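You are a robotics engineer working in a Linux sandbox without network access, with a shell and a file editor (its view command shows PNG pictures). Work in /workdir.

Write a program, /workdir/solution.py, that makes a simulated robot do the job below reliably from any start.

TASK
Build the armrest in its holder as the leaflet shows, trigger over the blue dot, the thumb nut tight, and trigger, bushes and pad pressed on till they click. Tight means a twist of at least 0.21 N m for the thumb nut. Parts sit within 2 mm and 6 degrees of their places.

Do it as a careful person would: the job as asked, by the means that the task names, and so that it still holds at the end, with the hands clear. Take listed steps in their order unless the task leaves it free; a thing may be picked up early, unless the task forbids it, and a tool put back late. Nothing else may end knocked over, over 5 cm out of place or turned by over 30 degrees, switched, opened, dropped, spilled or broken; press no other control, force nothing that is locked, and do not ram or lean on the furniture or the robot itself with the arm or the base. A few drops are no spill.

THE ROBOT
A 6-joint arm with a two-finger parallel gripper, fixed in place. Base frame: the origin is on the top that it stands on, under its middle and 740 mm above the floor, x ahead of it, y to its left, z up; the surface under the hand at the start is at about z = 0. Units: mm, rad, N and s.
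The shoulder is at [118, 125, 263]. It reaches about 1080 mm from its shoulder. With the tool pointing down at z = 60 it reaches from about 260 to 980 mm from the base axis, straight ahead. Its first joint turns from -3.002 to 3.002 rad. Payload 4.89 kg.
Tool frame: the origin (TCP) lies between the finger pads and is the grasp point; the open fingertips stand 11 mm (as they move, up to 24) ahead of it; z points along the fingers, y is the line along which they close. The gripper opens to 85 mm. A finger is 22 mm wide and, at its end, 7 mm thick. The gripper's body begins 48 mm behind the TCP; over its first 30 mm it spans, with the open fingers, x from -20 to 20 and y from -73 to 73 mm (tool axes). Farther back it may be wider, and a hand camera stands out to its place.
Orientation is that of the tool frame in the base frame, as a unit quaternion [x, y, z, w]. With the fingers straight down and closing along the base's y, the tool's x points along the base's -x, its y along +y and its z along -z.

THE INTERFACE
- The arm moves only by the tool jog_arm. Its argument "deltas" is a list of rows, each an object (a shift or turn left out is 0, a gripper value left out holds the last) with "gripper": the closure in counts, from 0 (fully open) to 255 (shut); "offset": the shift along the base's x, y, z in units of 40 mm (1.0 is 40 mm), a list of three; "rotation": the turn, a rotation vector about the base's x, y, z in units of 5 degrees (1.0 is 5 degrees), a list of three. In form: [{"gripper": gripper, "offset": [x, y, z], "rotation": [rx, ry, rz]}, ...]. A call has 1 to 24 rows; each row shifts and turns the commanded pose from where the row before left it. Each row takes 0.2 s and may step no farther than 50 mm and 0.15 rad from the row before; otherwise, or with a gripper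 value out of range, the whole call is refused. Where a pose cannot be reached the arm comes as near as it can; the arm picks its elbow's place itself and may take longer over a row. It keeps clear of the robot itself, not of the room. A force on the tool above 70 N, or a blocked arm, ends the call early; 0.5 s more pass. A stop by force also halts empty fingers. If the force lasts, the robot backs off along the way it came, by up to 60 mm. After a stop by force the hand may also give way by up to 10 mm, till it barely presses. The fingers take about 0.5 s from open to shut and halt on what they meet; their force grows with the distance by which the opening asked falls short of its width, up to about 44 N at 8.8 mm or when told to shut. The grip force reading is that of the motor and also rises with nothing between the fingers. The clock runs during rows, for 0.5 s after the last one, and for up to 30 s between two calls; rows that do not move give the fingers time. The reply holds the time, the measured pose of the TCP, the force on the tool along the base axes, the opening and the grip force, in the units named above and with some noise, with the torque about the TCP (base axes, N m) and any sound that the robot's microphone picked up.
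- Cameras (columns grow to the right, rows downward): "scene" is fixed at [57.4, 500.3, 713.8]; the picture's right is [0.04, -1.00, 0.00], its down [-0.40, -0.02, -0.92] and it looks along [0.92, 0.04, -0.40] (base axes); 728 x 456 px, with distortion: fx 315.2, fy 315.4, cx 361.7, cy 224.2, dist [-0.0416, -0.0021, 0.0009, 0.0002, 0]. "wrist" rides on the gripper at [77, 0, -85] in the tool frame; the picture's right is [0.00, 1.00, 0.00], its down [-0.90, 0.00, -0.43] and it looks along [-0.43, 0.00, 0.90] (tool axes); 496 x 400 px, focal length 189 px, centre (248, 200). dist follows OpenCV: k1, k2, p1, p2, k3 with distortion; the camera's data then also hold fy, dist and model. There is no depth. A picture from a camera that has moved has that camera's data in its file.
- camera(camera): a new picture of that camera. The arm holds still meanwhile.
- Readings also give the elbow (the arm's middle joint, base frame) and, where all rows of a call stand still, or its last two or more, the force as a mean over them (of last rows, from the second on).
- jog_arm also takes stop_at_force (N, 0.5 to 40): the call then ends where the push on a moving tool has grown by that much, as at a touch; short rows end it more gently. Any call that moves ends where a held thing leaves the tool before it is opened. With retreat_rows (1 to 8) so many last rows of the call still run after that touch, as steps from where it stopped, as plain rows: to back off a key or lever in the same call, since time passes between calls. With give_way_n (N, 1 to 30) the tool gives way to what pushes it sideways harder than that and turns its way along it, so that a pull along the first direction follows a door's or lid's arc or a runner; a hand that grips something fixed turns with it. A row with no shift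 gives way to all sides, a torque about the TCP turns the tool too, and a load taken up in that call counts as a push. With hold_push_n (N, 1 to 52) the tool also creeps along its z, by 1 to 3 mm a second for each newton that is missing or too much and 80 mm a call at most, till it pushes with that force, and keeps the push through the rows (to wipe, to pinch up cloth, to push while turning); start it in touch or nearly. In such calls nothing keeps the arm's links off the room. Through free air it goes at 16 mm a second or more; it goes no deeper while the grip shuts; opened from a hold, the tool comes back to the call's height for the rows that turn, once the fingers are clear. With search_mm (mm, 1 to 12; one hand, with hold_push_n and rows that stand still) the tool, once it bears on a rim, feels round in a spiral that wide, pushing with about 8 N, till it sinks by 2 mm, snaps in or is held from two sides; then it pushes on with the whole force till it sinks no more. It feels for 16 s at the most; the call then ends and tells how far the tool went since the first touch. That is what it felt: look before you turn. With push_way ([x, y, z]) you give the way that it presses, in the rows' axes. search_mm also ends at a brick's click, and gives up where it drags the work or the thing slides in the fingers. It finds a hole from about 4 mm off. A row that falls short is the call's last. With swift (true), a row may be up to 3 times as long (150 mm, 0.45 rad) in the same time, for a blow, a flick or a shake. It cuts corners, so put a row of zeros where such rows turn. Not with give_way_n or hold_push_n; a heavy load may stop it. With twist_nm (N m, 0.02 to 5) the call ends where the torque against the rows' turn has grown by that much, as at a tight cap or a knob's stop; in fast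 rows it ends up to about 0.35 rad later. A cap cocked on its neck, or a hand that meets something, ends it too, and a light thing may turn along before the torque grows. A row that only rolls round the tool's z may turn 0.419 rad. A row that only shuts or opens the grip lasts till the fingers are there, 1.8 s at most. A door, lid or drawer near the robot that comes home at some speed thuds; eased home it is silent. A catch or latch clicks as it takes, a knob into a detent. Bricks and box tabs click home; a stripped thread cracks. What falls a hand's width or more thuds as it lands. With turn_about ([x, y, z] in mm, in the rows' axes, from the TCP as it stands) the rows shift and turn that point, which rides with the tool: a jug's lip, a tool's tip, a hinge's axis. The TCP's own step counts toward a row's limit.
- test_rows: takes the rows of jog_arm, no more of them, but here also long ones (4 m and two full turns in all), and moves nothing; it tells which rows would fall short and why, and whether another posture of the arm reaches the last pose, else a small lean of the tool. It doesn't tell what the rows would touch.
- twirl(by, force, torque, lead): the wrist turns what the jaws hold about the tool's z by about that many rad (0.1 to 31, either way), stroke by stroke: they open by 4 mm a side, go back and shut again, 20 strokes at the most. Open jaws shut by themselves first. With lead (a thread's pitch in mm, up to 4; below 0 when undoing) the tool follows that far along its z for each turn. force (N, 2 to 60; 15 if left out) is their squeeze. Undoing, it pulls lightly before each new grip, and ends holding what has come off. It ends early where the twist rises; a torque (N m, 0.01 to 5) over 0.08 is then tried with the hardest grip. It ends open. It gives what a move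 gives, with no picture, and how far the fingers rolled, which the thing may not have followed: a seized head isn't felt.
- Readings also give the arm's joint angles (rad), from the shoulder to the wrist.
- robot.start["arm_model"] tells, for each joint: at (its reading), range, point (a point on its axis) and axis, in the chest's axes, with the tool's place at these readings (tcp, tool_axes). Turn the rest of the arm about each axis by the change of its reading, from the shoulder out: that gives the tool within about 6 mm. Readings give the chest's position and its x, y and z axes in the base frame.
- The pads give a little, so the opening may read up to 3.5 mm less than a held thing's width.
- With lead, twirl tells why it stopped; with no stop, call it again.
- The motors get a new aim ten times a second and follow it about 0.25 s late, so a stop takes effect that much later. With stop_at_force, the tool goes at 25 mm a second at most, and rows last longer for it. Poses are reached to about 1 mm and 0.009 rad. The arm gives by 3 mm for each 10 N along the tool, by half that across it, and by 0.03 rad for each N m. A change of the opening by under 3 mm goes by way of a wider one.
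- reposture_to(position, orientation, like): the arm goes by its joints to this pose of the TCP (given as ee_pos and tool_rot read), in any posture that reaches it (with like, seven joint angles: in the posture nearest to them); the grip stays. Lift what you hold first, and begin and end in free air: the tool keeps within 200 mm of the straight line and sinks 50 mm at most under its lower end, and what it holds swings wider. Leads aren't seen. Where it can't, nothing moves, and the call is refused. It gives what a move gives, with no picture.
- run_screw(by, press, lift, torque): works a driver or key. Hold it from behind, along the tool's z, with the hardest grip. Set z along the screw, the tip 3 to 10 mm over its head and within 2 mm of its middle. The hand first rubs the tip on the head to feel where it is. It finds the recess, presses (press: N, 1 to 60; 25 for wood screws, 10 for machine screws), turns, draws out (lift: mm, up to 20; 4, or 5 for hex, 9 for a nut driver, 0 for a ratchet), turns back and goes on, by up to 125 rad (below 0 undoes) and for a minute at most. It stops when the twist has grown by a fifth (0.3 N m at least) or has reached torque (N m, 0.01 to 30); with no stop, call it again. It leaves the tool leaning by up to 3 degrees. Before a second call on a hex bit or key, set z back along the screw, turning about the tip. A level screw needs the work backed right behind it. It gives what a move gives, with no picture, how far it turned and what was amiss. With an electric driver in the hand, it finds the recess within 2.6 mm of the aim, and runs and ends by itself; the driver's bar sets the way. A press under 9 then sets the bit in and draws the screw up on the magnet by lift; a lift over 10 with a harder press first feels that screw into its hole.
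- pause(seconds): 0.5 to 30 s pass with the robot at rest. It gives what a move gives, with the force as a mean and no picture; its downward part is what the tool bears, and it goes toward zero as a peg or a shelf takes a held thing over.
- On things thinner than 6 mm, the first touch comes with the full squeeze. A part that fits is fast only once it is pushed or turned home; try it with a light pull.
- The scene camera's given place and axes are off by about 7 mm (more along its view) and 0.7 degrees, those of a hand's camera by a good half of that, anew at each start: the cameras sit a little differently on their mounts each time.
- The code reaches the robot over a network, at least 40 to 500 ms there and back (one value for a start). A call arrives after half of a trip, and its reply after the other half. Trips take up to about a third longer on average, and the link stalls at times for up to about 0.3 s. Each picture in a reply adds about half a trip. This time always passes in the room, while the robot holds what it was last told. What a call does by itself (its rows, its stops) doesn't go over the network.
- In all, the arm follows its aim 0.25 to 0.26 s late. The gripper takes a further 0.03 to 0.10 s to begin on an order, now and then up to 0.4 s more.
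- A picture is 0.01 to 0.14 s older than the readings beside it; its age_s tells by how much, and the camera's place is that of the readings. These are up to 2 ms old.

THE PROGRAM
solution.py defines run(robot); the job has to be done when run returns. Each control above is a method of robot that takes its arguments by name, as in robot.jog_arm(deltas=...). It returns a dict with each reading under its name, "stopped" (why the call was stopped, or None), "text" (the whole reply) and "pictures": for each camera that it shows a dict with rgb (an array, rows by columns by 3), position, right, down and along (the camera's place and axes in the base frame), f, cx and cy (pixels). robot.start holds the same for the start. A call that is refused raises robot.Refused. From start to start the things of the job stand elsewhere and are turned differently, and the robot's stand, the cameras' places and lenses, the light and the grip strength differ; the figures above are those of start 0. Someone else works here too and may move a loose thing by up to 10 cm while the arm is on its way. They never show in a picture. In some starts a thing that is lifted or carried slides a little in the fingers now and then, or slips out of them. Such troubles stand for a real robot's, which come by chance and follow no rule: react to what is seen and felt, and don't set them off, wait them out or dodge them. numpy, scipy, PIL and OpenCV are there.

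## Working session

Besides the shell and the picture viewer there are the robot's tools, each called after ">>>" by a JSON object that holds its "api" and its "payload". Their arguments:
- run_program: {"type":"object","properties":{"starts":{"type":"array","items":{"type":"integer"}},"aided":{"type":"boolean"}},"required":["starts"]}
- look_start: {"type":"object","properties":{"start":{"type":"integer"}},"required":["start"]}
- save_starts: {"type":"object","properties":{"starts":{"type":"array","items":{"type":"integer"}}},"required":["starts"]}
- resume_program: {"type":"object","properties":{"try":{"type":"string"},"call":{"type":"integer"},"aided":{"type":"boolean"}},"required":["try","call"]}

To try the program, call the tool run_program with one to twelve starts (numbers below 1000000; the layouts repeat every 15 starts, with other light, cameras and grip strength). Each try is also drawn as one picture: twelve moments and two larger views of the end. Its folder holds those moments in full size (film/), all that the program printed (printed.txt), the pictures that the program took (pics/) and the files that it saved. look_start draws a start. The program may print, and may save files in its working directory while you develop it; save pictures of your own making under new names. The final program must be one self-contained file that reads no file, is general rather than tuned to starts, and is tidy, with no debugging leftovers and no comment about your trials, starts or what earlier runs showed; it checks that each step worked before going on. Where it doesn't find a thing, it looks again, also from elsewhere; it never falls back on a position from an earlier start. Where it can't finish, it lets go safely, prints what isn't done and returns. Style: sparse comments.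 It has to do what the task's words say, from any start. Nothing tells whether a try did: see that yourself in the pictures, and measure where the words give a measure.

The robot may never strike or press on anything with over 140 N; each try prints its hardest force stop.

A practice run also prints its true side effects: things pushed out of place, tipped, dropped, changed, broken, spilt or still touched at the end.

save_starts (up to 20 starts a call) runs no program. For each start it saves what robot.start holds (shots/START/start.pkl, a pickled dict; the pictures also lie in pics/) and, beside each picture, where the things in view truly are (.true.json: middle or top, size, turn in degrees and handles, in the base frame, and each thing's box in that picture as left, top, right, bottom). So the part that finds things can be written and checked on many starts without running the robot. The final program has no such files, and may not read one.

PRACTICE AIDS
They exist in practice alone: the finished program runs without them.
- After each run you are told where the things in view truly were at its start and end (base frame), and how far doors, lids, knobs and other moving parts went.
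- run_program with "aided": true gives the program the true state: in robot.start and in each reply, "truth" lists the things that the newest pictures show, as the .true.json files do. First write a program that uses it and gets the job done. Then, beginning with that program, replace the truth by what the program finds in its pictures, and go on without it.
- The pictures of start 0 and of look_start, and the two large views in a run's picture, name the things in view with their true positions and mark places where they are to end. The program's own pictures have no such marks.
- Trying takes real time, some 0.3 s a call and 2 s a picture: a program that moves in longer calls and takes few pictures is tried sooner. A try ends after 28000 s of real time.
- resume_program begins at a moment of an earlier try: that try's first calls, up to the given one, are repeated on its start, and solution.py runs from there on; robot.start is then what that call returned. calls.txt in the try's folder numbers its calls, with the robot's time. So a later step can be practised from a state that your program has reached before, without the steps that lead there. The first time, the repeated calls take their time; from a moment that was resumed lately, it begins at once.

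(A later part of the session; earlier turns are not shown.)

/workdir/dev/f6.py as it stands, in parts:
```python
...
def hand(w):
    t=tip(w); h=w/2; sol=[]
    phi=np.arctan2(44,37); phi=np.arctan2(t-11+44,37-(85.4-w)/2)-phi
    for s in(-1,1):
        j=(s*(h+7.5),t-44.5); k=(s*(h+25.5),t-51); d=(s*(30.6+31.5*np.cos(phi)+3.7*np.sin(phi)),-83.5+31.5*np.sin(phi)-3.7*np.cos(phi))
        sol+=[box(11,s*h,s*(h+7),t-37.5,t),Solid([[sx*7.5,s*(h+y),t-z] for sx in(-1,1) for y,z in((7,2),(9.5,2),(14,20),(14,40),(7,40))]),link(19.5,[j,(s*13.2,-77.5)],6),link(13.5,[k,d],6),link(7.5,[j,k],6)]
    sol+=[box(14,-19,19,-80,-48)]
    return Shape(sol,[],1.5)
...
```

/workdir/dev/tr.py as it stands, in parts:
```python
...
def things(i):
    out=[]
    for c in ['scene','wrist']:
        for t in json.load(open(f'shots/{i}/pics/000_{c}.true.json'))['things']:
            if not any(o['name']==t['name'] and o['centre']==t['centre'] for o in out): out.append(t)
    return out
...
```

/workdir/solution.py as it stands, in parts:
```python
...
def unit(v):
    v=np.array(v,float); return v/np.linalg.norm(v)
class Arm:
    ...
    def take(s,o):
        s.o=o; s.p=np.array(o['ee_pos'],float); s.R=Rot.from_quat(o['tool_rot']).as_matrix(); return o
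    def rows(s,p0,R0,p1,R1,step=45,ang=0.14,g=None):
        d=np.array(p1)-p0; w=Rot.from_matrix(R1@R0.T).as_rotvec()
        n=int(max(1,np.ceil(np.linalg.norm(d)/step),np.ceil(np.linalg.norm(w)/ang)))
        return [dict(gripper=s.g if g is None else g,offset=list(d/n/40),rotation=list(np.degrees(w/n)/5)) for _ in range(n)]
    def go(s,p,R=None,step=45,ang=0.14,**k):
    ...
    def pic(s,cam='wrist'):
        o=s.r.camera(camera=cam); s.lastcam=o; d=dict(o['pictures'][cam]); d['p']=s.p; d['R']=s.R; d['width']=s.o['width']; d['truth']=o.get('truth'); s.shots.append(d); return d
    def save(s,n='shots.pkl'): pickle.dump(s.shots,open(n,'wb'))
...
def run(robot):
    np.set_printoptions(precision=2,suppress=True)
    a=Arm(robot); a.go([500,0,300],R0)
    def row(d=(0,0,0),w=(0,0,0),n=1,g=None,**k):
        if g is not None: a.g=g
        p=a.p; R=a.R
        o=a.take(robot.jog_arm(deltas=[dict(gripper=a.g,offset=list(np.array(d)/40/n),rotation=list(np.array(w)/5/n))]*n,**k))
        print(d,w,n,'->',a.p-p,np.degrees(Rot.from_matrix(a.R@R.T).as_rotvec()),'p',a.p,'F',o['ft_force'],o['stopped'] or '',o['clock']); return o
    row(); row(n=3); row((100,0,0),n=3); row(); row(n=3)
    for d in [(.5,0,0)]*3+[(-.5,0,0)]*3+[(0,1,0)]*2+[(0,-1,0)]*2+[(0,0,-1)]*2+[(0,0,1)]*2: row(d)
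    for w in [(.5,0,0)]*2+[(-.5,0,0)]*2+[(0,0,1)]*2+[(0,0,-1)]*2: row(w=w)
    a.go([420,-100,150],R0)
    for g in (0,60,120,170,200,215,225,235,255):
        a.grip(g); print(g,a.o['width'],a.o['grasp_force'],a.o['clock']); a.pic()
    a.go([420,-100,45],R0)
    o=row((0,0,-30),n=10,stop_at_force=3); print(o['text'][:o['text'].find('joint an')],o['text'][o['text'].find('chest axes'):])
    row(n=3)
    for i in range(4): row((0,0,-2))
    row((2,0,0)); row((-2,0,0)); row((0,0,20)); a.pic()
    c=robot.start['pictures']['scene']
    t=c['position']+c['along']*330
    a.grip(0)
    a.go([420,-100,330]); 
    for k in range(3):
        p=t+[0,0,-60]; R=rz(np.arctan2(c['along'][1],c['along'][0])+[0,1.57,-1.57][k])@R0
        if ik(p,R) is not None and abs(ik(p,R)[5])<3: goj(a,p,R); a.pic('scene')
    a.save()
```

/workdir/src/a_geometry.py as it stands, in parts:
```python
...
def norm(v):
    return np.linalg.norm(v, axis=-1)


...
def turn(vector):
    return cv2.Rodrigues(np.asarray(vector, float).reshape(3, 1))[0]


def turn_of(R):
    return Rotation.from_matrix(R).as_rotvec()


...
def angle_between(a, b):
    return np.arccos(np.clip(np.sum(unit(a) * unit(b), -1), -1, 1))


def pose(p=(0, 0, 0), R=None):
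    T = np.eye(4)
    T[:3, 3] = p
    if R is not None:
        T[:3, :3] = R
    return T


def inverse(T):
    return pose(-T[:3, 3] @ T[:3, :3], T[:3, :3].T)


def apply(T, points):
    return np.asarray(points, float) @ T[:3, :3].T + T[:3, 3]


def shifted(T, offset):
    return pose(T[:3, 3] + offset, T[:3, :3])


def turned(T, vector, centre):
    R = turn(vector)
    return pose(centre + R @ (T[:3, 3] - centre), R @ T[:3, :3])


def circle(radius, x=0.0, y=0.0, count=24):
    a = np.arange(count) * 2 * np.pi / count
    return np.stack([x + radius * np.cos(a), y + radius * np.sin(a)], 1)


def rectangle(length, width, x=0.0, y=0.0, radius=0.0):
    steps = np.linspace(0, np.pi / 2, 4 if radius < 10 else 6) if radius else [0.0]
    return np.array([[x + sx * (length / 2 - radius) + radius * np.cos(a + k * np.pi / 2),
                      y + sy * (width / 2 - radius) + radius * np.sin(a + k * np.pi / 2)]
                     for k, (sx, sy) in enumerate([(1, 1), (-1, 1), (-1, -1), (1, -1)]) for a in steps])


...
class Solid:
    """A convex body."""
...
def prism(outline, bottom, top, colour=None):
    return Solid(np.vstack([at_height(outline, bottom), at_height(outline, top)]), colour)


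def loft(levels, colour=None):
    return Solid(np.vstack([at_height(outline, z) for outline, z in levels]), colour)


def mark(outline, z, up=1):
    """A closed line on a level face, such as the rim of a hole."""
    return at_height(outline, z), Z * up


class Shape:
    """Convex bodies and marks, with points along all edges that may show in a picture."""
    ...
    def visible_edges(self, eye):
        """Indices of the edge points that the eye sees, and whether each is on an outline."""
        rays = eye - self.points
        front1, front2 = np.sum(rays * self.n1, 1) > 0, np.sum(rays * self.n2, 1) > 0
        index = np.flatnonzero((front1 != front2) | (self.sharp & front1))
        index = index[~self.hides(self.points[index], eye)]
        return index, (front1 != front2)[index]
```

View /workdir/v/a.png

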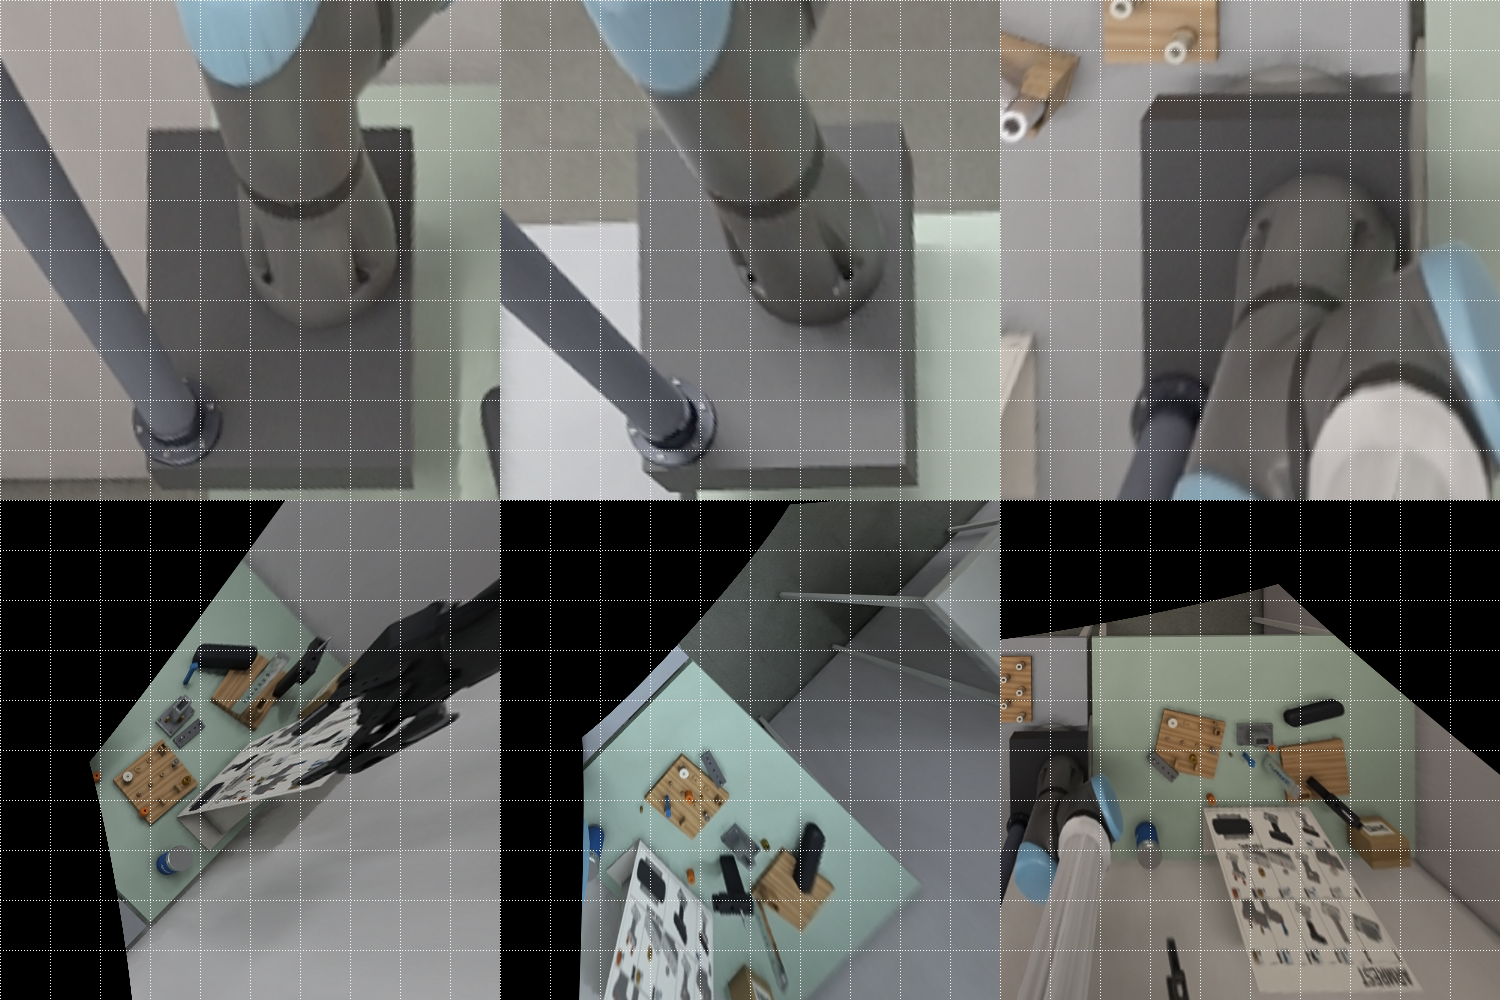

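```bash
cd /workdir
cat > src/b_parts.py <<'E'


# ---------------------------------------------------------------- the things of the job
# A part's frame has its origin under its middle and z up, as it is built in. The holder's x
# points at the blue dot and the sleeve's x at the trigger's window.

BOARD_TOP = 12.0
HOLDER_PLATE_TOP = 8.0
SOCKET_TOP = 40.0
HEAD_TOP = 87.0
STUD_TOP = 112.0
WINDOW_X, PLUNGER_X, PIN_X, DOT_X = 80.0, 28.0, 50.0, 47.0


def block(x0, x1, y0, y1, z0, z1, colour=None):
    return prism(rectangle(x1 - x0, y1 - y0, (x0 + x1) / 2, (y0 + y1) / 2), z0, z1, colour)


def peg(radius, x, y, z0, z1, colour=None):
    return prism(circle(radius, x, y, 12), z0, z1, colour)


def disc(radius, height, bore, colour):
    rims = [mark(circle(bore, count=16), height), mark(circle(bore, count=16), 0, -1)]
    return Shape([prism(circle(radius, count=28), 0.2, height - 0.1, colour)], rims, 2.0)


def column_shape():
    body = loft([(rectangle(45.6, 20.8, radius=3), 0), (rectangle(45.6, 20.8, radius=3), 118.5),
                 (rectangle(42.6, 17.8, radius=1.5), 120)], "chrome")
    return Shape([body])


def sleeve_shape():
    bars = [(68, 73.6, -14, 14), (86.4, 92, -14, 14), (73.6, 86.4, -14, -8.35), (73.6, 86.4, 8.35, 14)]
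    solids = [prism(rectangle(57.4, 33.3, radius=4), 0, 72, "black"),
              block(-44.8, 68, -21.8, 21.8, 72, HEAD_TOP, "black"),
              peg(4, 0, 0, HEAD_TOP, STUD_TOP - 0.7, "steel")]
    solids += [block(*bar, 72, HEAD_TOP, "black") for bar in bars]
    return Shape(solids, [mark(circle(6.25, x), HEAD_TOP) for x in (-PLUNGER_X, PLUNGER_X)])


def trigger_shape():
    return Shape([prism(rectangle(11.6, 15.5), 0.3, 35, "blue"),
                  prism(rectangle(17.7, 23.5, radius=2.5), 35, 42.7, "blue")], spacing=2.0)


def plunger_shape():
    ball = loft([(circle(3.3, count=10), 12), (circle(2.3, count=10), 14), (circle(0.8, count=10), 15)], "steel")
    return Shape([prism(circle(5.9, count=20), 0.3, 12, "brass"), ball], spacing=1.5)


def plate_shape():
    holes = [mark(circle(r, x, count=14), z, up) for r, x in [(3.95, -PLUNGER_X), (4.55, 0), (3.95, PLUNGER_X)]
             for z, up in [(7, 1), (0.2, -1)]]
    pins = [peg(4, x, 0, 7, 17.6, "steel") for x in (-PIN_X, PIN_X)]
    return Shape([block(-65, 65, -22, 22, 0.2, 7, "steel")] + pins, holes)


def pad_shape():
    levels = [(3, 0), (0, 3.3), (0, 22.3), (0.8, 26), (3.5, 29)]
    return Shape([loft([(rectangle(220 - 2 * i, 56 - 2 * i, radius=21 - i), z) for i, z in levels], "black")],
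                 spacing=5.0)


def holder_shape():
    solids = [block(-69.7, 69.7, -41.9, 41.9, 0.3, HOLDER_PLATE_TOP, "steel"),
              prism(rectangle(64.3, 39.3, radius=1.5), HOLDER_PLATE_TOP, SOCKET_TOP, "steel")]
    solids += [peg(4.9, x, y, HOLDER_PLATE_TOP, 10.3, "steel") for x in (-59, 59) for y in (-31.5, 31.5)]
    marks = [mark(circle(8, DOT_X), HOLDER_PLATE_TOP), mark(rectangle(49.5, 24.5), SOCKET_TOP)]
    return Shape(solids, marks, 4.0)


def parts_board_shape():
    solids = [block(-125, 125, -115, 115, 0.7, 11.5, "wood"), block(-101.5, -78.5, -93.5, -66.5, 11.5, 28, "wood")]
    for x, y, radius, shoulder, top in [(-90, -5, 7, 24, 28), (-30, -5, 8, 18, 23), (30, -5, 8, 18, 27),
                                        (90, -5, 8, 18, 27), (90, -80, 9.5, 24, 29)]:
        solids += [peg(radius, x, y, 11.5, shoulder, "wood"), peg(3.4, x, y, shoulder, top, "wood")]
    for side in (-1, 1):
        solids += [peg(12, 30 * side, -80, 11.5, 15, "wood"),
                   block(40 * side - 5, 40 * side + 5, 60, 100, 11.5, 24, "wood")]
    return Shape(solids, spacing=6.0)


def sleeve_board_shape():
    return Shape([block(-125, 125, -110, 110, 0.7, 11.5, "wood"), block(56, 114.5, 52.5, 84.5, 11.5, 37, "wood")],
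                 [mark(rectangle(48, 23, 85.3, 68.5), 37)], 6.0)


def leaflet_shape():
    return Shape([Solid([[x, y, z] for x in (-210, 210) for y, z in [(-96, 0), (92, 265), (97, 262), (97, 0)]],
                        "white")], spacing=12.0)


class Kind:
    """A sort of thing. Its symmetry is 1, 2 (a half turn about z) or 0 (round)."""

    def __init__(self, name, shape, symmetry, count=1, reversible=False):
        self.name, self.shape, self.symmetry = name, shape, symmetry
        self.count, self.reversible = count, reversible
        self.colour = shape.solids[0].colour


COLUMN = Kind("column", column_shape(), 2)
SLEEVE = Kind("sleeve", sleeve_shape(), 1)
TRIGGER = Kind("trigger", trigger_shape(), 2)
PLUNGER = Kind("ball plunger", plunger_shape(), 0, count=2)
RING = Kind("glide ring", disc(17.9, 4, 4.6, "white"), 0, reversible=True)
PLATE = Kind("swivel plate", plate_shape(), 2)
WASHER = Kind("washer", disc(11.8, 2.5, 4.8, "steel"), 0, reversible=True)
NUT = Kind("thumb nut", disc(14, 12, 4.6, "brass"), 0, reversible=True)
BUSH = Kind("pad bush", disc(14.9, 16, 4.4, "orange"), 0, count=2, reversible=True)
PAD = Kind("arm pad", pad_shape(), 2)
PARTS = [COLUMN, SLEEVE, TRIGGER, PLUNGER, RING, PLATE, WASHER, NUT, BUSH, PAD]

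HOLDER = Kind("holder", holder_shape(), 1)
PARTS_BOARD = Kind("parts board", parts_board_shape(), 1)
SLEEVE_BOARD = Kind("sleeve board", sleeve_board_shape(), 1)
LEAFLET = Kind("leaflet", leaflet_shape(), 1)
TIN = Kind("grease tin", Shape([prism(circle(44), 0, 72, "blue")], spacing=6.0), 0)
CARTON = Kind("carton", Shape([block(-70, 70, -50, 50, 0, 70, "wood")], spacing=6.0), 2)
STAND = Kind("robot stand", Shape([block(-108, 165, -221, 128, 62, 101), peg(80, 60, 0, 101, 340),
                                   peg(32, -75, -172, 101, 1200)], spacing=100.0), 1)


class Thing:
    def __init__(self, kind, T):
        self.kind, self.shape, self.pose = kind, kind.shape, T
        self.built_in = False

    @property
    def middle(self):
        return apply(self.pose, self.shape.middle)

    @property
    def up(self):
        return self.pose[:3, 2]

    @property
    def corners(self):
        return apply(self.pose, self.shape.corners)

    def distance(self, points, within=25.0):
        """Distance of each point from the thing; exact only up to the given range."""
        result = np.full(len(points), float(within))
        local = apply(inverse(self.pose), points)
        near = np.flatnonzero(((local > self.shape.low - within) & (local < self.shape.high + within)).all(1))
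        local = local[near]
        for solid in self.shape.solids if len(near) else []:
            close = norm(local - solid.middle) < solid.radius + within
            if close.any():
                result[near[close]] = np.minimum(result[near[close]], solid.distance(local[close]))
        return result

    def hides(self, points, eye):
        back = inverse(self.pose)
        return self.shape.hides(apply(back, points), apply(back, eye))
E
cat > src/c_arm.py <<'E'


# ---------------------------------------------------------------- the arm and its hand

SHOULDER = np.array([60.0, 0.0, 263.0])
UPPER_ARM, FOREARM, SIDE_STEP, WRIST_LINK, HAND_LENGTH = 425.0, 392.0, 134.0, 100.0, 242.0
JOINT_LOW = np.array([-2.3, -1.2, 0.13, -0.9, 0.35, -2.95])
JOINT_HIGH = np.array([2.3, 1.9, 2.78, 4.4, 2.79, 2.95])
DOWN = np.diag([-1.0, 1.0, -1.0])
CAMERA_MOUNT = pose([77, 0, -85], turn(Z * 90 * DEG) @ turn(-X * 25.5 * DEG))
OPENINGS = ([0, 60, 120, 170, 200, 215, 235, 255], [85.0, 65.2, 45.0, 27.9, 18.0, 13.1, 6.2, 0.0])
WIDE = 85.0


def spin(axis, angles):
    """Rotation matrices about one base axis, for an array of angles."""
    i, j = (axis + 1) % 3, (axis + 2) % 3
    R = np.zeros(np.shape(angles) + (3, 3))
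    R[..., axis, axis] = 1
    R[..., i, i] = R[..., j, j] = np.cos(angles)
    R[..., j, i] = np.sin(angles)
    R[..., i, j] = -np.sin(angles)
    return R


def joints_for(T):
    """Joint angles for one or many tool poses, elbow up; NaN where out of reach."""
    R = T[..., :3, :3]
    w = T[..., :3, 3] - HAND_LENGTH * R[..., 2] - SHOULDER
    with np.errstate(invalid="ignore"):
        reach = np.sqrt(w[..., 0] ** 2 + w[..., 1] ** 2 - SIDE_STEP ** 2)
        pan = np.arctan2(w[..., 1], w[..., 0]) - np.arctan2(SIDE_STEP, reach)
        M = spin(2, -pan) @ R
        sway = np.arcsin(np.clip(-M[..., 1, 2], -1, 1))
        pitch = np.arctan2(-M[..., 0, 2], -M[..., 2, 2])
        N = np.swapaxes(spin(1, pitch) @ spin(0, -sway) @ DOWN, -1, -2) @ M
        u, v = reach - WRIST_LINK * np.cos(pitch), w[..., 2] + WRIST_LINK * np.sin(pitch)
        elbow = np.arccos((u * u + v * v - UPPER_ARM ** 2 - FOREARM ** 2) / (2 * UPPER_ARM * FOREARM))
    lift = np.arctan2(u, v) - np.arctan2(FOREARM * np.sin(elbow), UPPER_ARM + FOREARM * np.cos(elbow))
    return np.stack([pan, lift, elbow, lift + elbow - pitch, sway + np.pi / 2,
                     np.arctan2(N[..., 1, 0], N[..., 0, 0])], -1)


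def allowed(q):
    pitch = q[..., 1] + q[..., 2] - q[..., 3]
    return ((q > JOINT_LOW) & (q < JOINT_HIGH)).all(-1) & (pitch > -1.6) & (pitch < 1.0)


def arm_chain(q):
    """The tool pose and the elbow, forearm end, wrist corner and wrist centre, for joint angles."""
    pan, lift, bend, wrist, sway, roll = np.moveaxis(q, -1, 0)
    pitch, zero = lift + bend - wrist, np.zeros_like(pan)
    elbow = UPPER_ARM * np.stack([np.sin(lift), zero, np.cos(lift)], -1)
    end = elbow + FOREARM * np.stack([np.sin(lift + bend), zero, np.cos(lift + bend)], -1)
    corner = end + SIDE_STEP * Y
    centre = corner + WRIST_LINK * np.stack([np.cos(pitch), zero, -np.sin(pitch)], -1)
    base = spin(2, pan)
    places = np.stack([elbow, end, corner, centre], -2) @ np.swapaxes(base, -1, -2) + SHOULDER
    T = np.zeros(pan.shape + (4, 4))
    T[..., :3, :3] = base @ spin(1, pitch) @ spin(0, np.pi / 2 - sway) @ DOWN @ spin(2, roll)
    T[..., :3, 3] = places[..., 3, :] + HAND_LENGTH * T[..., :3, 2]
    T[..., 3, 3] = 1
    return T, places


def arm_balls(q):
    """Balls that cover the forearm and the wrist."""
    elbow, end, corner, centre = np.moveaxis(arm_chain(q)[1], -2, 0)
    centres = [elbow + (end - elbow) * t for t in np.linspace(0, 1, 9)]
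    centres += [end + (corner - end) * t for t in (-0.15, 0.35, 0.7, 1.0)]
    centres += [corner + (centre - corner) * t for t in (-0.2, 0.5)] + [elbow + corner - end]
    return np.stack(centres, -2), np.array([66] + [50] * 8 + [52, 48, 48, 52] + [50, 48, 70], float)


def fingertip(width):
    """How far the fingertips stand ahead of the TCP."""
    return np.sqrt(57.5 ** 2 - (width / 2 - 5.7) ** 2) - 33.4


def finger_joints(width):
    """The inner knuckle, the outer knuckle and the driver's end of one finger, as (y, z)."""
    tip = fingertip(width)
    swing = np.arctan2(tip + 33.4, width / 2 - 5.7) - np.arctan2(44, 37)
    driver = [30.6 + 31.5 * np.cos(swing) + 3.7 * np.sin(swing), -83.5 + 31.5 * np.sin(swing) - 3.7 * np.cos(swing)]
    return np.array([[width / 2 + 7.5, tip - 44.5], [width / 2 + 25.5, tip - 51], driver])


def hand_balls(width):
    """Balls that cover the hand, in the tool frame, and a flag for those of the pads."""
    half, tip = width / 2, fingertip(width)
    inner, outer, driver = finger_joints(width)
    pad = [(x, half + y, tip, 0) for x in (-11, -5.5, 0, 5.5, 11) for y in (0, 7.5)]
    pad += [(x, half + 3.75, tip - z, 3.75) for x in (-7.4, -2.5, 2.5, 7.4) for z in (3.75, 9, 15, 21, 27, 34)]
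    finger = [(x, half + y, tip - z, 4) for x in (-3.7, 3.7) for y, z in [(7.5, 8), (9, 15), (10, 23), (10.5, 32)]]
    for t in np.linspace(0, 1, 5):
        finger += [(x * (8 + 4.5 * min(1, 3 * t)), *(inner + t * ([13.2, -77.5] - inner)), 7) for x in (-1, 0, 1)]
        finger += [(x, *(outer + t * (driver - outer)), 7.5) for x in (-6.5, 6.5)]
    finger += [(0, *((inner + outer) / 2), 8), (0, *((driver + [30.6, -83.5]) / 2), 12)]
    body = [(x, y, -57, 9) for x in (-8, 8) for y in (-12, 0, 12)] + [(0, y, -76, 24) for y in (-14, 14)]
    body += [(0, 0, z, 41) for z in (-112, -135)] + [(0, 0, z, 44) for z in (-165, -195, -225, -255)]
    body += [(83, 0, -95, 27), (55, 0, -112, 11)] + [(-41, y, z, 17) for y in (-14, 14) for z in (-86, -112)]
    one_side = np.array(pad + finger)
    balls = np.vstack([one_side, one_side * [1, -1, 1, 1], body])
    is_pad = np.arange(len(one_side)) < len(pad)
    return balls[:, :3], balls[:, 3], np.concatenate([is_pad, is_pad, np.zeros(len(body), bool)])


def hand_outlines(width):
    """Corner sets of the convex pieces of the hand that its camera sees."""
    half, tip = width / 2, fingertip(width)
    inner, outer, driver = finger_joints(width)

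    def link(ends):
        return np.array([[s * x, y, z] for (cy, cz), x in ends for y, z in circle(6, cy, cz, 8) for s in (-1, 1)])

    pieces = [np.array(list(itertools.product((-11, 11), (half, half + 7.5), (tip - 37.5, tip)))),
              np.array([[x, half + y, tip - z] for x in (-7.5, 7.5) for y, z in [(7, 2), (11, 2), (15, 25), (7, 42)]]),
              link([(inner, 14), (inner + 0.25 * ([13.2, -77.5] - inner), 19.5), ((13.2, -77.5), 19.5)]),
              link([(outer, 13.5), (driver, 13.5)]), link([(inner, 8), (outer, 8), (driver, 8)])]
    body = np.array([[12, -18, -48], [12, 18, -48], [12, -32, -62], [12, 32, -62], [30, -35, -85], [30, 35, -85]])
    return pieces + [p * [1, -1, 1] for p in pieces] + [body]


def counts_for(width):
    return int(round(np.interp(width, OPENINGS[1][::-1], OPENINGS[0][::-1])))


class Arm:
    """Moves the robot and keeps its newest readings, in the frame of the hand camera's data."""

    def __init__(self, robot):
        self.robot = robot
        self.counts = 0
        self.offsets = []
        self.offset = np.zeros(3)
        self.clicks = 0
        self.note(robot.start)

    def note(self, reply):
        self.reply = reply
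        self.tool = pose(reply["ee_pos"] + self.offset, Rotation.from_quat(reply["tool_rot"]).as_matrix())
        self.force, self.torque = np.array(reply["ft_force"]), np.array(reply["torque"])
        self.width = reply["width"]
        self.stopped = reply["stopped"]
        self.clicks += "click" in reply["text"]
        return reply

    @property
    def place(self):
        return self.tool[:3, 3]

    @property
    def joints(self):
        return joints_for(self.tool)

    def picture(self):
        picture = self.robot.camera(camera="wrist")["pictures"]["wrist"]
        stated = np.array(picture["position"]) - self.tool[:3, :3] @ CAMERA_MOUNT[:3, 3]
        self.offsets.append(stated - self.reply["ee_pos"])
        self.offset = np.median(self.offsets, 0)
        self.tool[:3, 3] = self.reply["ee_pos"] + self.offset
        return picture

    def row(self, shift=(0, 0, 0), rotation=(0, 0, 0)):
        return {"gripper": self.counts, "offset": [float(v) / 40 for v in shift],
                "rotation": [float(v) / (5 * DEG) for v in rotation]}

    def rows_through(self, poses, step=45.0, angle=0.14):
        rows = []
        for a, b in zip([self.tool] + list(poses), poses):
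            shift, rotation = b[:3, 3] - a[:3, 3], turn_of(b[:3, :3] @ a[:3, :3].T)
            count = int(np.ceil(max(norm(shift) / step, norm(rotation) / angle, 1e-3)))
            rows += [self.row(shift / count, rotation / count)] * count
        return rows

    def run(self, rows, **options):
        """Runs the rows and tells whether all of them ran."""
        for i in range(0, len(rows), 24):
            self.note(self.robot.jog_arm(deltas=rows[i:i + 24], **options))
            if self.stopped:
                return False
        return True

    def move(self, goal, step=45.0, rest=0, **options):
        return self.run(self.rows_through([goal], step) + [self.row()] * rest, **options)

    def shift(self, offset, step=45.0, rest=0, **options):
        return self.move(shifted(self.tool, offset), step, rest, **options)

    def rest(self, rows=3, **options):
        return self.run([self.row()] * rows, **options)

    def error(self, goal):
        return norm(goal[:3, 3] - self.place), norm(turn_of(goal[:3, :3] @ self.tool[:3, :3].T))

    def settle(self, goal, within=0.5, tries=4):
        for _ in range(tries):
            shift, rotation = self.error(goal)
            if shift < within and rotation < 0.4 * DEG or not self.move(goal):
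                break

    def open_to(self, width):
        self.counts = counts_for(width)
        self.rest(1)
E
cat > src/d_vision.py <<'E'


# ---------------------------------------------------------------- pictures and edge fitting

class Lens:
    """What has been learnt about the hand camera: its true place on the mount, and its colours."""

    def __init__(self):
        self.correction = np.eye(4)
        self.table_colour = None


class View:
    def __init__(self, picture, lens, width):
        self.rgb, self.f, self.lens = picture["rgb"], picture["f"], lens
        self.centre = np.array([picture["cx"], picture["cy"]]) - 0.5
        self.size = np.array(self.rgb.shape[1::-1])
        axes = np.column_stack([picture["right"], picture["down"], picture["along"]])
        self.stated = pose(picture["position"], Rotation.from_matrix(axes).as_matrix())
        self.distortion = picture.get("dist")
        self.smooth = cv2.GaussianBlur(self.rgb.astype(np.float32), (0, 0), 0.6)
        self.hand = np.zeros(self.rgb.shape[:2], np.uint8)
        if width is not None:
            self.cover_hand(width)

    @property
    def camera(self):
        return self.stated @ self.lens.correction

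    @property
    def eye(self):
        return self.camera[:3, 3]

    @property
    def tool(self):
        return self.stated @ inverse(CAMERA_MOUNT)

    def cover_hand(self, width):
        for corners in hand_outlines(width):
            pixels = np.clip(self.project(apply(self.tool, corners)), -2000, 2000)
            cv2.fillConvexPoly(self.hand, cv2.convexHull(np.round(pixels).astype(np.int32)), 1)
        calibrated = self.lens.correction[:3, 3].any()
        self.hand = cv2.dilate(self.hand, np.ones((5, 5) if calibrated else (21, 21), np.uint8))

    def project(self, points):
        local = apply(inverse(self.camera), points)
        flat = np.where(local[..., 2:] > 5, local[..., :2] / np.maximum(local[..., 2:], 5), 50.0)
        if self.distortion is not None:
            r2 = np.minimum(np.sum(flat * flat, -1, keepdims=True), 3)
            flat = flat * (1 + self.distortion[0] * r2 + self.distortion[1] * r2 * r2)
        return self.centre + self.f * flat

    def shows(self, pixels, margin=3):
        inside = ((pixels > margin) & (pixels < self.size - 1 - margin)).all(-1)
        at = np.where(inside[..., None], pixels + 0.5, 0).astype(int)
        return inside & (self.hand[at[..., 1], at[..., 0]] == 0)


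def sample(image, pixels):
    grid = pixels.reshape(-1, pixels.shape[-2], 2).astype(np.float32)
    values = cv2.remap(image, grid, None, cv2.INTER_LINEAR, borderMode=cv2.BORDER_REPLICATE)
    return values.reshape(pixels.shape[:-1] + image.shape[2:])


def in_front(thing, view, others):
    """Those of the other things that may hide some of this one."""
    eye, ray = view.eye, thing.middle - view.eye
    found = []
    for other in others:
        t = np.clip((other.middle - eye) @ ray / (ray @ ray), 0, 1)
        if other is not thing and norm(eye + t * ray - other.middle) < other.shape.radius + thing.shape.radius:
            found.append(other)
    return found


def edge_points(thing, view, others):
    """The thing's edge points that the picture should show: index, place and whether on an outline."""
    eye = view.eye
    index, outline = thing.shape.visible_edges(apply(inverse(thing.pose), eye))
    points = apply(thing.pose, thing.shape.points[index])
    seen = view.shows(view.project(points))
    for other in in_front(thing, view, others) if seen.any() else []:
        seen[seen] = ~other.hides(points[seen], eye)
    return index[seen], points[seen], outline[seen]


def find_edges(thing, view, points, index, reach):
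    """Looks across each model edge for an edge in the picture: its place, normal and strength."""
    pixels = view.project(points)
    along = unit(view.project(points + 0.5 * thing.shape.tangents[index] @ thing.pose[:3, :3].T) - pixels)
    across = along[:, ::-1] * [1, -1]
    steps = np.arange(-reach - 1, reach + 1.01, 0.5)
    line = pixels[:, None] + steps[:, None] * across[:, None]
    profile = sum(sample(view.smooth, line + k * along[:, None]) for k in (-1, 0, 1)) / 3
    slope = norm(profile[:, 2:] - profile[:, :-2]) / np.sqrt(profile.mean((1, 2)) + 10)[:, None]
    before, middle, after, steps = slope[:, :-2], slope[:, 1:-1], slope[:, 2:], steps[2:-2]
    merit = np.minimum(middle, 2.5) * np.exp(-0.5 * (steps / (0.6 * reach)) ** 2)
    merit *= (middle >= after) & (middle > before)
    best = np.arange(len(pixels)), merit.argmax(1)
    a, b, c = before[best], middle[best], after[best]
    offset = steps[best[1]] + np.clip(0.25 * (a - c) / np.minimum(a - 2 * b + c, -1e-6), -0.25, 0.25)
    return pixels + offset[:, None] * across, across, np.clip(b / 1.3 - 0.2, 0, 1) * (merit[best] > 0)


class Match:
    """Edges of one thing as found in one picture."""

    def __init__(self, thing, view, others, reach):
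        self.thing, self.view = thing, view
        self.index, points, self.outline = edge_points(thing, view, others)
        self.count = len(points)
        if self.count:
            self.pixels, self.normals, self.strength = find_edges(thing, view, points, self.index, reach)
            self.share = thing.shape.weights[self.index]

    def misfit(self):
        """Pixel errors, and their slopes by a move of the thing and by one of the camera."""
        points, camera = apply(self.thing.pose, self.thing.shape.points[self.index]), self.view.camera
        local = apply(inverse(camera), points)
        errors = np.sum((self.pixels - self.view.project(points)) * self.normals, 1)
        depth = np.maximum(local[:, 2:], 5)
        pull = np.column_stack([self.normals, -np.sum(self.normals * local[:, :2] / depth, 1)]) * self.view.f / depth
        world = pull @ camera[:3, :3].T
        return (errors, np.hstack([world, np.cross(points - self.thing.middle, world)]),
                -np.hstack([pull, np.cross(local, pull)]))


def stiffness(shifts, turns, axes=np.eye(3)):
    """How firmly a fit keeps to its first guess, from spreads in mm and degrees about these axes."""
    K = np.zeros((6, 6))
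    K[:3, :3] = axes @ np.diag(1 / np.square(shifts)) @ axes.T
    K[3:, 3:] = axes @ np.diag(1 / np.square(np.array(turns) * DEG)) @ axes.T
    return K


FREE = stiffness([10, 10, 10], [15, 15, 15])
LEVEL = stiffness([10, 10, 0.01], [0.01, 0.01, 15])


def fit(things, views, reaches, prior=FREE, others=(), lens=None):
    """Moves the things till their edges lie on those of the pictures; given a lens, the camera too."""
    first = [(thing.middle, thing.pose[:3, :3]) for thing in things]
    size = 6 * len(things) + 6
    for reach in reaches:
        matches = [[Match(thing, view, others, reach) for view in views] for thing in things]
        for _ in range(2):
            H, g = np.zeros((size, size)), np.zeros(size)
            H[-6:, -6:] = stiffness([2, 2, 2], [0.3, 0.3, 0.3]) * (1 if lens else 1e12)
            for i, thing in enumerate(things):
                own = np.r_[6 * i:6 * i + 6]
                both = np.r_[own, size - 6:size]
                H[np.ix_(own, own)] += prior
                g[own] -= prior @ np.r_[thing.middle - first[i][0], turn_of(thing.pose[:3, :3] @ first[i][1].T)]
                for match in (m for m in matches[i] if m.count):
                    errors, by_thing, by_camera = match.misfit()
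                    J = np.hstack([by_thing, by_camera])
                    weights = match.strength * match.share / (1 + (errors / (0.25 * reach)) ** 2)
                    H[np.ix_(both, both)] += J.T @ (J * weights[:, None])
                    g[both] += J.T @ (errors * weights)
            step = np.linalg.solve(H, g).reshape(-1, 6)
            for thing, change in zip(things, step):
                thing.pose = shifted(turned(thing.pose, change[3:], thing.middle), change[:3])
            if lens:
                lens.correction = lens.correction @ pose(step[-1, :3], turn(step[-1, 3:]))


def edge_support(thing, views, others=()):
    """The share of the thing's edges that the pictures bear out."""
    found, total = 0.0, 8.0
    for match in (Match(thing, view, others, 2.5) for view in views):
        if match.count:
            found += np.sum(match.share * match.strength * np.exp(-0.5 * (match.misfit()[0] / 0.7) ** 2))
            total += match.share.sum()
    return found / total
E
cat > src/f_plan.py <<'E'


# ---------------------------------------------------------------- planning

class Grip:
    """A way to hold a part: the tool's pose in the part's frame, the part's width there, a cost."""

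    def __init__(self, point, closing, approach, depth, width, cost, exact=True):
        axes = np.column_stack([np.cross(closing, approach), closing, approach])
        self.pose = pose(np.asarray(point) + approach * (depth - fingertip(width)), axes)
        self.width, self.cost, self.exact = width, cost, exact


def fan(point, closing, width, leans, depth, cost=0.0, exact=40):
    """Grips at one point, leaning from straight down about the closing line, with the hand either way round."""
    return [Grip(point, side * np.asarray(closing), turn(np.asarray(closing) * lean * DEG) @ -Z, depth, width,
                 cost + (lean / 15) ** 2 * 0.3 + abs(lean) / 15, abs(lean) <= exact)
            for lean in leans for side in (1, -1)]


def leans(limit, step=15):
    return range(-limit, limit + 1, step)


def round_grips(width, points, limit, exact):
    return [grip for a in np.arange(12) * 15 * DEG for z, depth, cost in points
            for grip in fan([0, 0, z], turn(Z * a) @ Y, width, leans(limit), depth, cost, exact)]


def grips_for(kind):
    if kind is COLUMN:
        return [grip for closing, width, cost in [(Y, 21, 0), (X, 46, 0.3)]
                for z, depth, limit, more in [(105, 15, 60, 0), (108, 7, 180, 2), (60, 8, 135, 3), (14, 7, 180, 4)]
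                for grip in fan([0, 0, z], closing, width, leans(limit), depth, cost + more, 45 if z > 100 else -1)]
    if kind is SLEEVE:
        grips = [grip for x, cost in [(0, 0), (-25, 1.5), (25, 1), (50, 3)]
                 for grip in fan([x, 0, 80], Y, 44, leans(180), 10, cost, 30)]
        grips += [grip for closing, width in [(Y, 33.5), (X, 57.5)] for z in (25, 45)
                  for grip in fan([0, 0, z], closing, width, leans(180), 5, 5, -1)]
        return grips + [grip for a in np.arange(12) * 15 * DEG
                        for grip in fan([0, 0, 101], turn(Z * a) @ Y, 8, leans(60), 5, 6, -1)]
    if kind is TRIGGER:
        return [grip for closing, width, cost in [(Y, 24, 0), (X, 18, 0.3)]
                for grip in fan([0, 0, 39], closing, width, leans(180), 3.5, cost, 15)] + [
                grip for closing, width in [(Y, 16), (X, 12)]
                for grip in fan([0, 0, 16], closing, width, leans(180), 4, 3, -1)]
    if kind is PLUNGER:
        return round_grips(12, [(8.5, 2.5, 0)], 180, 0)
    if kind is RING:
        return round_grips(36, [(2, 1.5, 0)], 30, 0)
    if kind is WASHER:
        return round_grips(24, [(1.25, 0.9, 0)], 30, 0)
    if kind is NUT:
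        return round_grips(28, [(6, 3.5, 0)], 90, 0)
    if kind is BUSH:
        return round_grips(30, [(8, 4, 0)], 90, 15)
    if kind is PLATE:
        return [grip for x, cost in [(0, 0), (-15, 0.7), (15, 0.7), (-35, 2), (35, 2), (-55, 4), (55, 4)]
                for grip in fan([x, 0, 3.5], Y, 44, leans(180), 2.5, cost, 15 if abs(x) < 20 else -1)]
    return [grip for x, cost in [(0, 0), (-25, 0.7), (25, 0.7), (-50, 2), (50, 2), (-80, 4), (80, 4)]
            for grip in fan([x, 0, 14], Y, 56, leans(180), 9, cost, 15 if abs(x) < 30 else -1)]


GRIPS = {kind: grips_for(kind) for kind in PARTS}


def spread(poses, points):
    """The points as they stand at each of the poses."""
    return points @ np.swapaxes(poses[..., :3, :3], -1, -2) + poses[..., None, :3, 3]


def skin(shape, spacing=7.0):
    """Points all over a shape."""
    points = [shape.points[::max(1, len(shape.points) // 120)]]
    for solid in shape.solids:
        low, high = solid.corners.min(0), solid.corners.max(0)
        grid = np.array(list(itertools.product(*[np.linspace(a + 0.01, b - 0.01, 2 + int((b - a) / spacing))
                                                 for a, b in zip(low, high)])))
        points.append(grid[(solid.distance(grid) <= 0) & (solid.distance(grid) > -spacing / 2)])
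    return np.vstack(points)


SKINS = {kind: skin(kind.shape) for kind in PARTS}


class Room:
    """Everything that the robot knows to be around it."""

    def __init__(self):
        self.stand = Thing(STAND, np.eye(4))
        self.things = []
        self.walls = np.zeros((0, 4))

    def all(self, kind):
        return [thing for thing in self.things if thing.kind is kind]

    def one(self, kind):
        return next(iter(self.all(kind)), None)

    def gaps(self, points, radii, ignore=(), within=25.0):
        """For balls in the base frame, each one's gap to the table, the walls and the things."""
        flat, radii = points.reshape(-1, 3), np.broadcast_to(radii, points.shape[:-1]).ravel()
        reach = within + radii.max()
        distance = np.minimum(flat[:, 2], reach)
        for wall in self.walls:
            distance = np.minimum(distance, flat @ wall[:3] + wall[3])
        low, high = flat.min(0) - reach, flat.max(0) + reach
        for thing in self.things + [self.stand]:
            corners = thing.corners
            if thing not in ignore and (corners.max(0) > low).all() and (corners.min(0) < high).all():
                margin = 8.0 if thing.kind in (LEAFLET, TIN, CARTON) else 0.0
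                distance = np.minimum(distance, thing.distance(flat, reach + margin) - margin)
        return np.minimum(distance - radii, within).reshape(points.shape[:-1])

    def hand_gap(self, tools, width, ignore=(), within=25.0):
        """The least gap of the hand and arm at each tool pose; far below zero where out of reach."""
        q = joints_for(tools)
        result = np.full(len(tools), -100.0)
        ok = allowed(q)
        if ok.any():
            centres, radii, _ = hand_balls(width)
            big = radii > 10
            result[ok] = np.minimum.reduce([
                self.gaps(spread(tools[ok], centres[~big]), radii[~big], ignore, within).min(1),
                self.gaps(spread(tools[ok], centres[big]), radii[big], ignore, within + 3).min(1) - 3,
                self.gaps(*arm_balls(q[ok]), ignore, within + 5).min(1) - 5])
        return result

    def gap(self, tools, width, load=None, within=25.0):
        """The same with a held part, given as (thing, its pose in the tool frame)."""
        if load is None:
            return self.hand_gap(tools, width, (), within)
        thing, held = load
        part = self.gaps(spread(tools @ held, SKINS[thing.kind]), 0.0, [thing], within).min(1)
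        return np.minimum(part, self.hand_gap(tools, width, [thing], within))


def joint_line(a, b):
    """Tool poses on the straight line between two sets of joint angles, a row apart."""
    tools = arm_chain(a + np.linspace(0, 1, 12)[:, None] * (b - a))[0]
    swing = max(norm(turn_of(q[:3, :3] @ p[:3, :3].T)) for p, q in zip(tools, tools[1:]))
    count = int(np.ceil(11 * max(norm(np.diff(tools[:, :3, 3], axis=0)).max() / 44, swing / 0.135, 0.01)))
    return arm_chain(a + np.linspace(0, 1, 3 * count + 1)[1:, None] * (b - a))[0]


def raised(tool, height):
    """Joint angles that put the tool at this height, drawn in toward the base as far as needed."""
    inward = -unit((tool[:3, 3] - SHOULDER) * [1, 1, 0])
    for back in (0, 15, 40, 80, 140, -30, -80):
        q = joints_for(shifted(tool, Z * max(0, height - tool[2, 3]) + inward * back))
        if allowed(q):
            return q
    return None


def plan_path(room, start, goal, width, load=None):
    """Tool poses that lead from start to goal clear of everything, or None."""
    a, b = joints_for(start), joints_for(goal)
    if not allowed(b) or np.isnan(a).any():
        return None
    ends = np.minimum(room.gap(np.array([start, goal]), width, load), 14) - 1.5
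    low, high = sorted([start[2, 3], goal[2, 3]])
    routes = [[]]
    for height in [high, high + 30, high + 70, max(high + 110, 250), 330, 420]:
        first, last = raised(start, height), raised(goal, height)
        routes += [[first], [last], [first, last]]
        if first is not None and last is not None:
            routes += [[first, np.r_[first[:5], last[5]], last], [first, np.r_[last[:5], first[5]], last]]
    for stops in routes:
        if any(q is None for q in stops):
            continue
        stops = [a] + stops + [b]
        tools = np.concatenate([joint_line(p, q) for p, q in zip(stops, stops[1:]) if p is a or norm(p - q) > 1e-4])
        need = np.minimum.reduce([ends[0] + 0.2 * norm(tools[:, :3, 3] - start[:3, 3]),
                                  ends[1] + 0.2 * norm(tools[:, :3, 3] - goal[:3, 3]), np.full(len(tools), 14.0)])
        if all((room.gap(tools[k::3], width, load, 16.0) >= need[k::3]).all() for k in (1, 0, 2)):
            return tools[2::3]
    return None


def camera_at(eye, target, upward, lift=0.0):
    """The tool pose that aims the camera at a point, which then shows above the picture's middle."""
    along = unit(target - eye)
    right = unit(np.cross(along, upward))
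    axes = turn(-right * lift) @ np.column_stack([right, np.cross(along, right), along])
    return pose(eye, axes) @ inverse(CAMERA_MOUNT)


def plan_views(room, tool, target, distance, count, width=WIDE, taken=()):
    """Tool poses for pictures of a point from well-spread directions, in the order to take them."""
    tools, rays, costs = [], [], []
    for height, around, extra in itertools.product((80, 62, 48, 35), range(0, 360, 30), (0, 45, 110)):
        out = turn(Z * around * DEG) @ X
        ray = np.cos(height * DEG) * out + np.sin(height * DEG) * Z
        for roll in (0, 70, -70):
            tools.append(camera_at(target + ray * (distance + extra), target, turn(Z * roll * DEG) @ out, 8 * DEG))
            rays.append(ray)
            costs.append(extra / 60 + abs(height - 62) / 50 + abs(roll) / 300)
    tools, rays, costs = np.array(tools), np.array(rays), np.array(costs)
    ok = np.flatnonzero(allowed(joints_for(tools)))
    ok = ok[room.hand_gap(tools[ok], width, within=14.0) > 12] if len(ok) else ok
    tools, rays, costs = tools[ok], rays[ok], costs[ok]
    sight = target + rays[:, None] * np.arange(20, 150, 8.0)[:, None]
    for thing in room.things if len(ok) else []:
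        if thing.distance(target[None])[0] > 6:
            costs += 2.0 * (thing.distance(sight.reshape(-1, 3), 10.0).reshape(len(rays), -1).min(1) < 6)
    chosen, taken, q, joints = [], list(taken), joints_for(tool), joints_for(tools)
    for _ in range(count if len(ok) else 0):
        apart = np.min([angle_between(rays, ray) for ray in taken] + [np.full(len(rays), 50 * DEG)], 0)
        best = np.argmin(costs + 0.25 * np.abs(joints - q).max(1) - apart / (12 * DEG))
        chosen.append(tools[best])
        taken.append(rays[best])
        q = joints[best]
    return chosen
E
cat > dev/mk.sh <<'E'
#!/bin/bash
# usage: mk.sh [extra dev files]  -> solution.py
cd /workdir; cat src/[a-y]_*.py "$@" > solution.py
E
chmod +x dev/mk.sh; dev/mk.sh; time python3 -c "
exec(open('solution.py').read())
print({k.name:(len(v),len(SKINS[k]),len(k.shape.points)) for k,v in GRIPS.items()})
T=pose([587.2,-95.5,340.8],DOWN); q=joints_for(T); print(q,arm_chain(q)[0].round(2), [fingertip(w).round(1) for w in (0,12,30,44,56,85)], len(hand_balls(30)[0]))
"
```

```text
{'column': (312, 446, 800), 'sleeve': (616, 1029, 1012), 'trigger': (200, 242, 272), 'ball plunger': (600, 139, 250), 'glide ring': (120, 258, 200), 'swivel plate': (350, 504, 468), 'washer': (120, 142, 116), 'thumb nut': (312, 192, 312), 'pad bush': (312, 163, 368), 'arm pad': (350, 798, 658)}
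[-0.43198877  0.09566657  1.74168495  1.83735152  1.57079633 -0.43198877] [[ -1.    0.    0.  587.2]
 [ -0.    1.    0.  -95.5]
 [  0.    0.   -1.  340.8]
 [  0.    0.    0.    1. ]] [np.float64(23.8), np.float64(24.1), np.float64(23.3), np.float64(21.7), np.float64(19.6), np.float64(10.8)] 158
real	0m1.099s
user	0m1.153s
sys	0m0.074s
```

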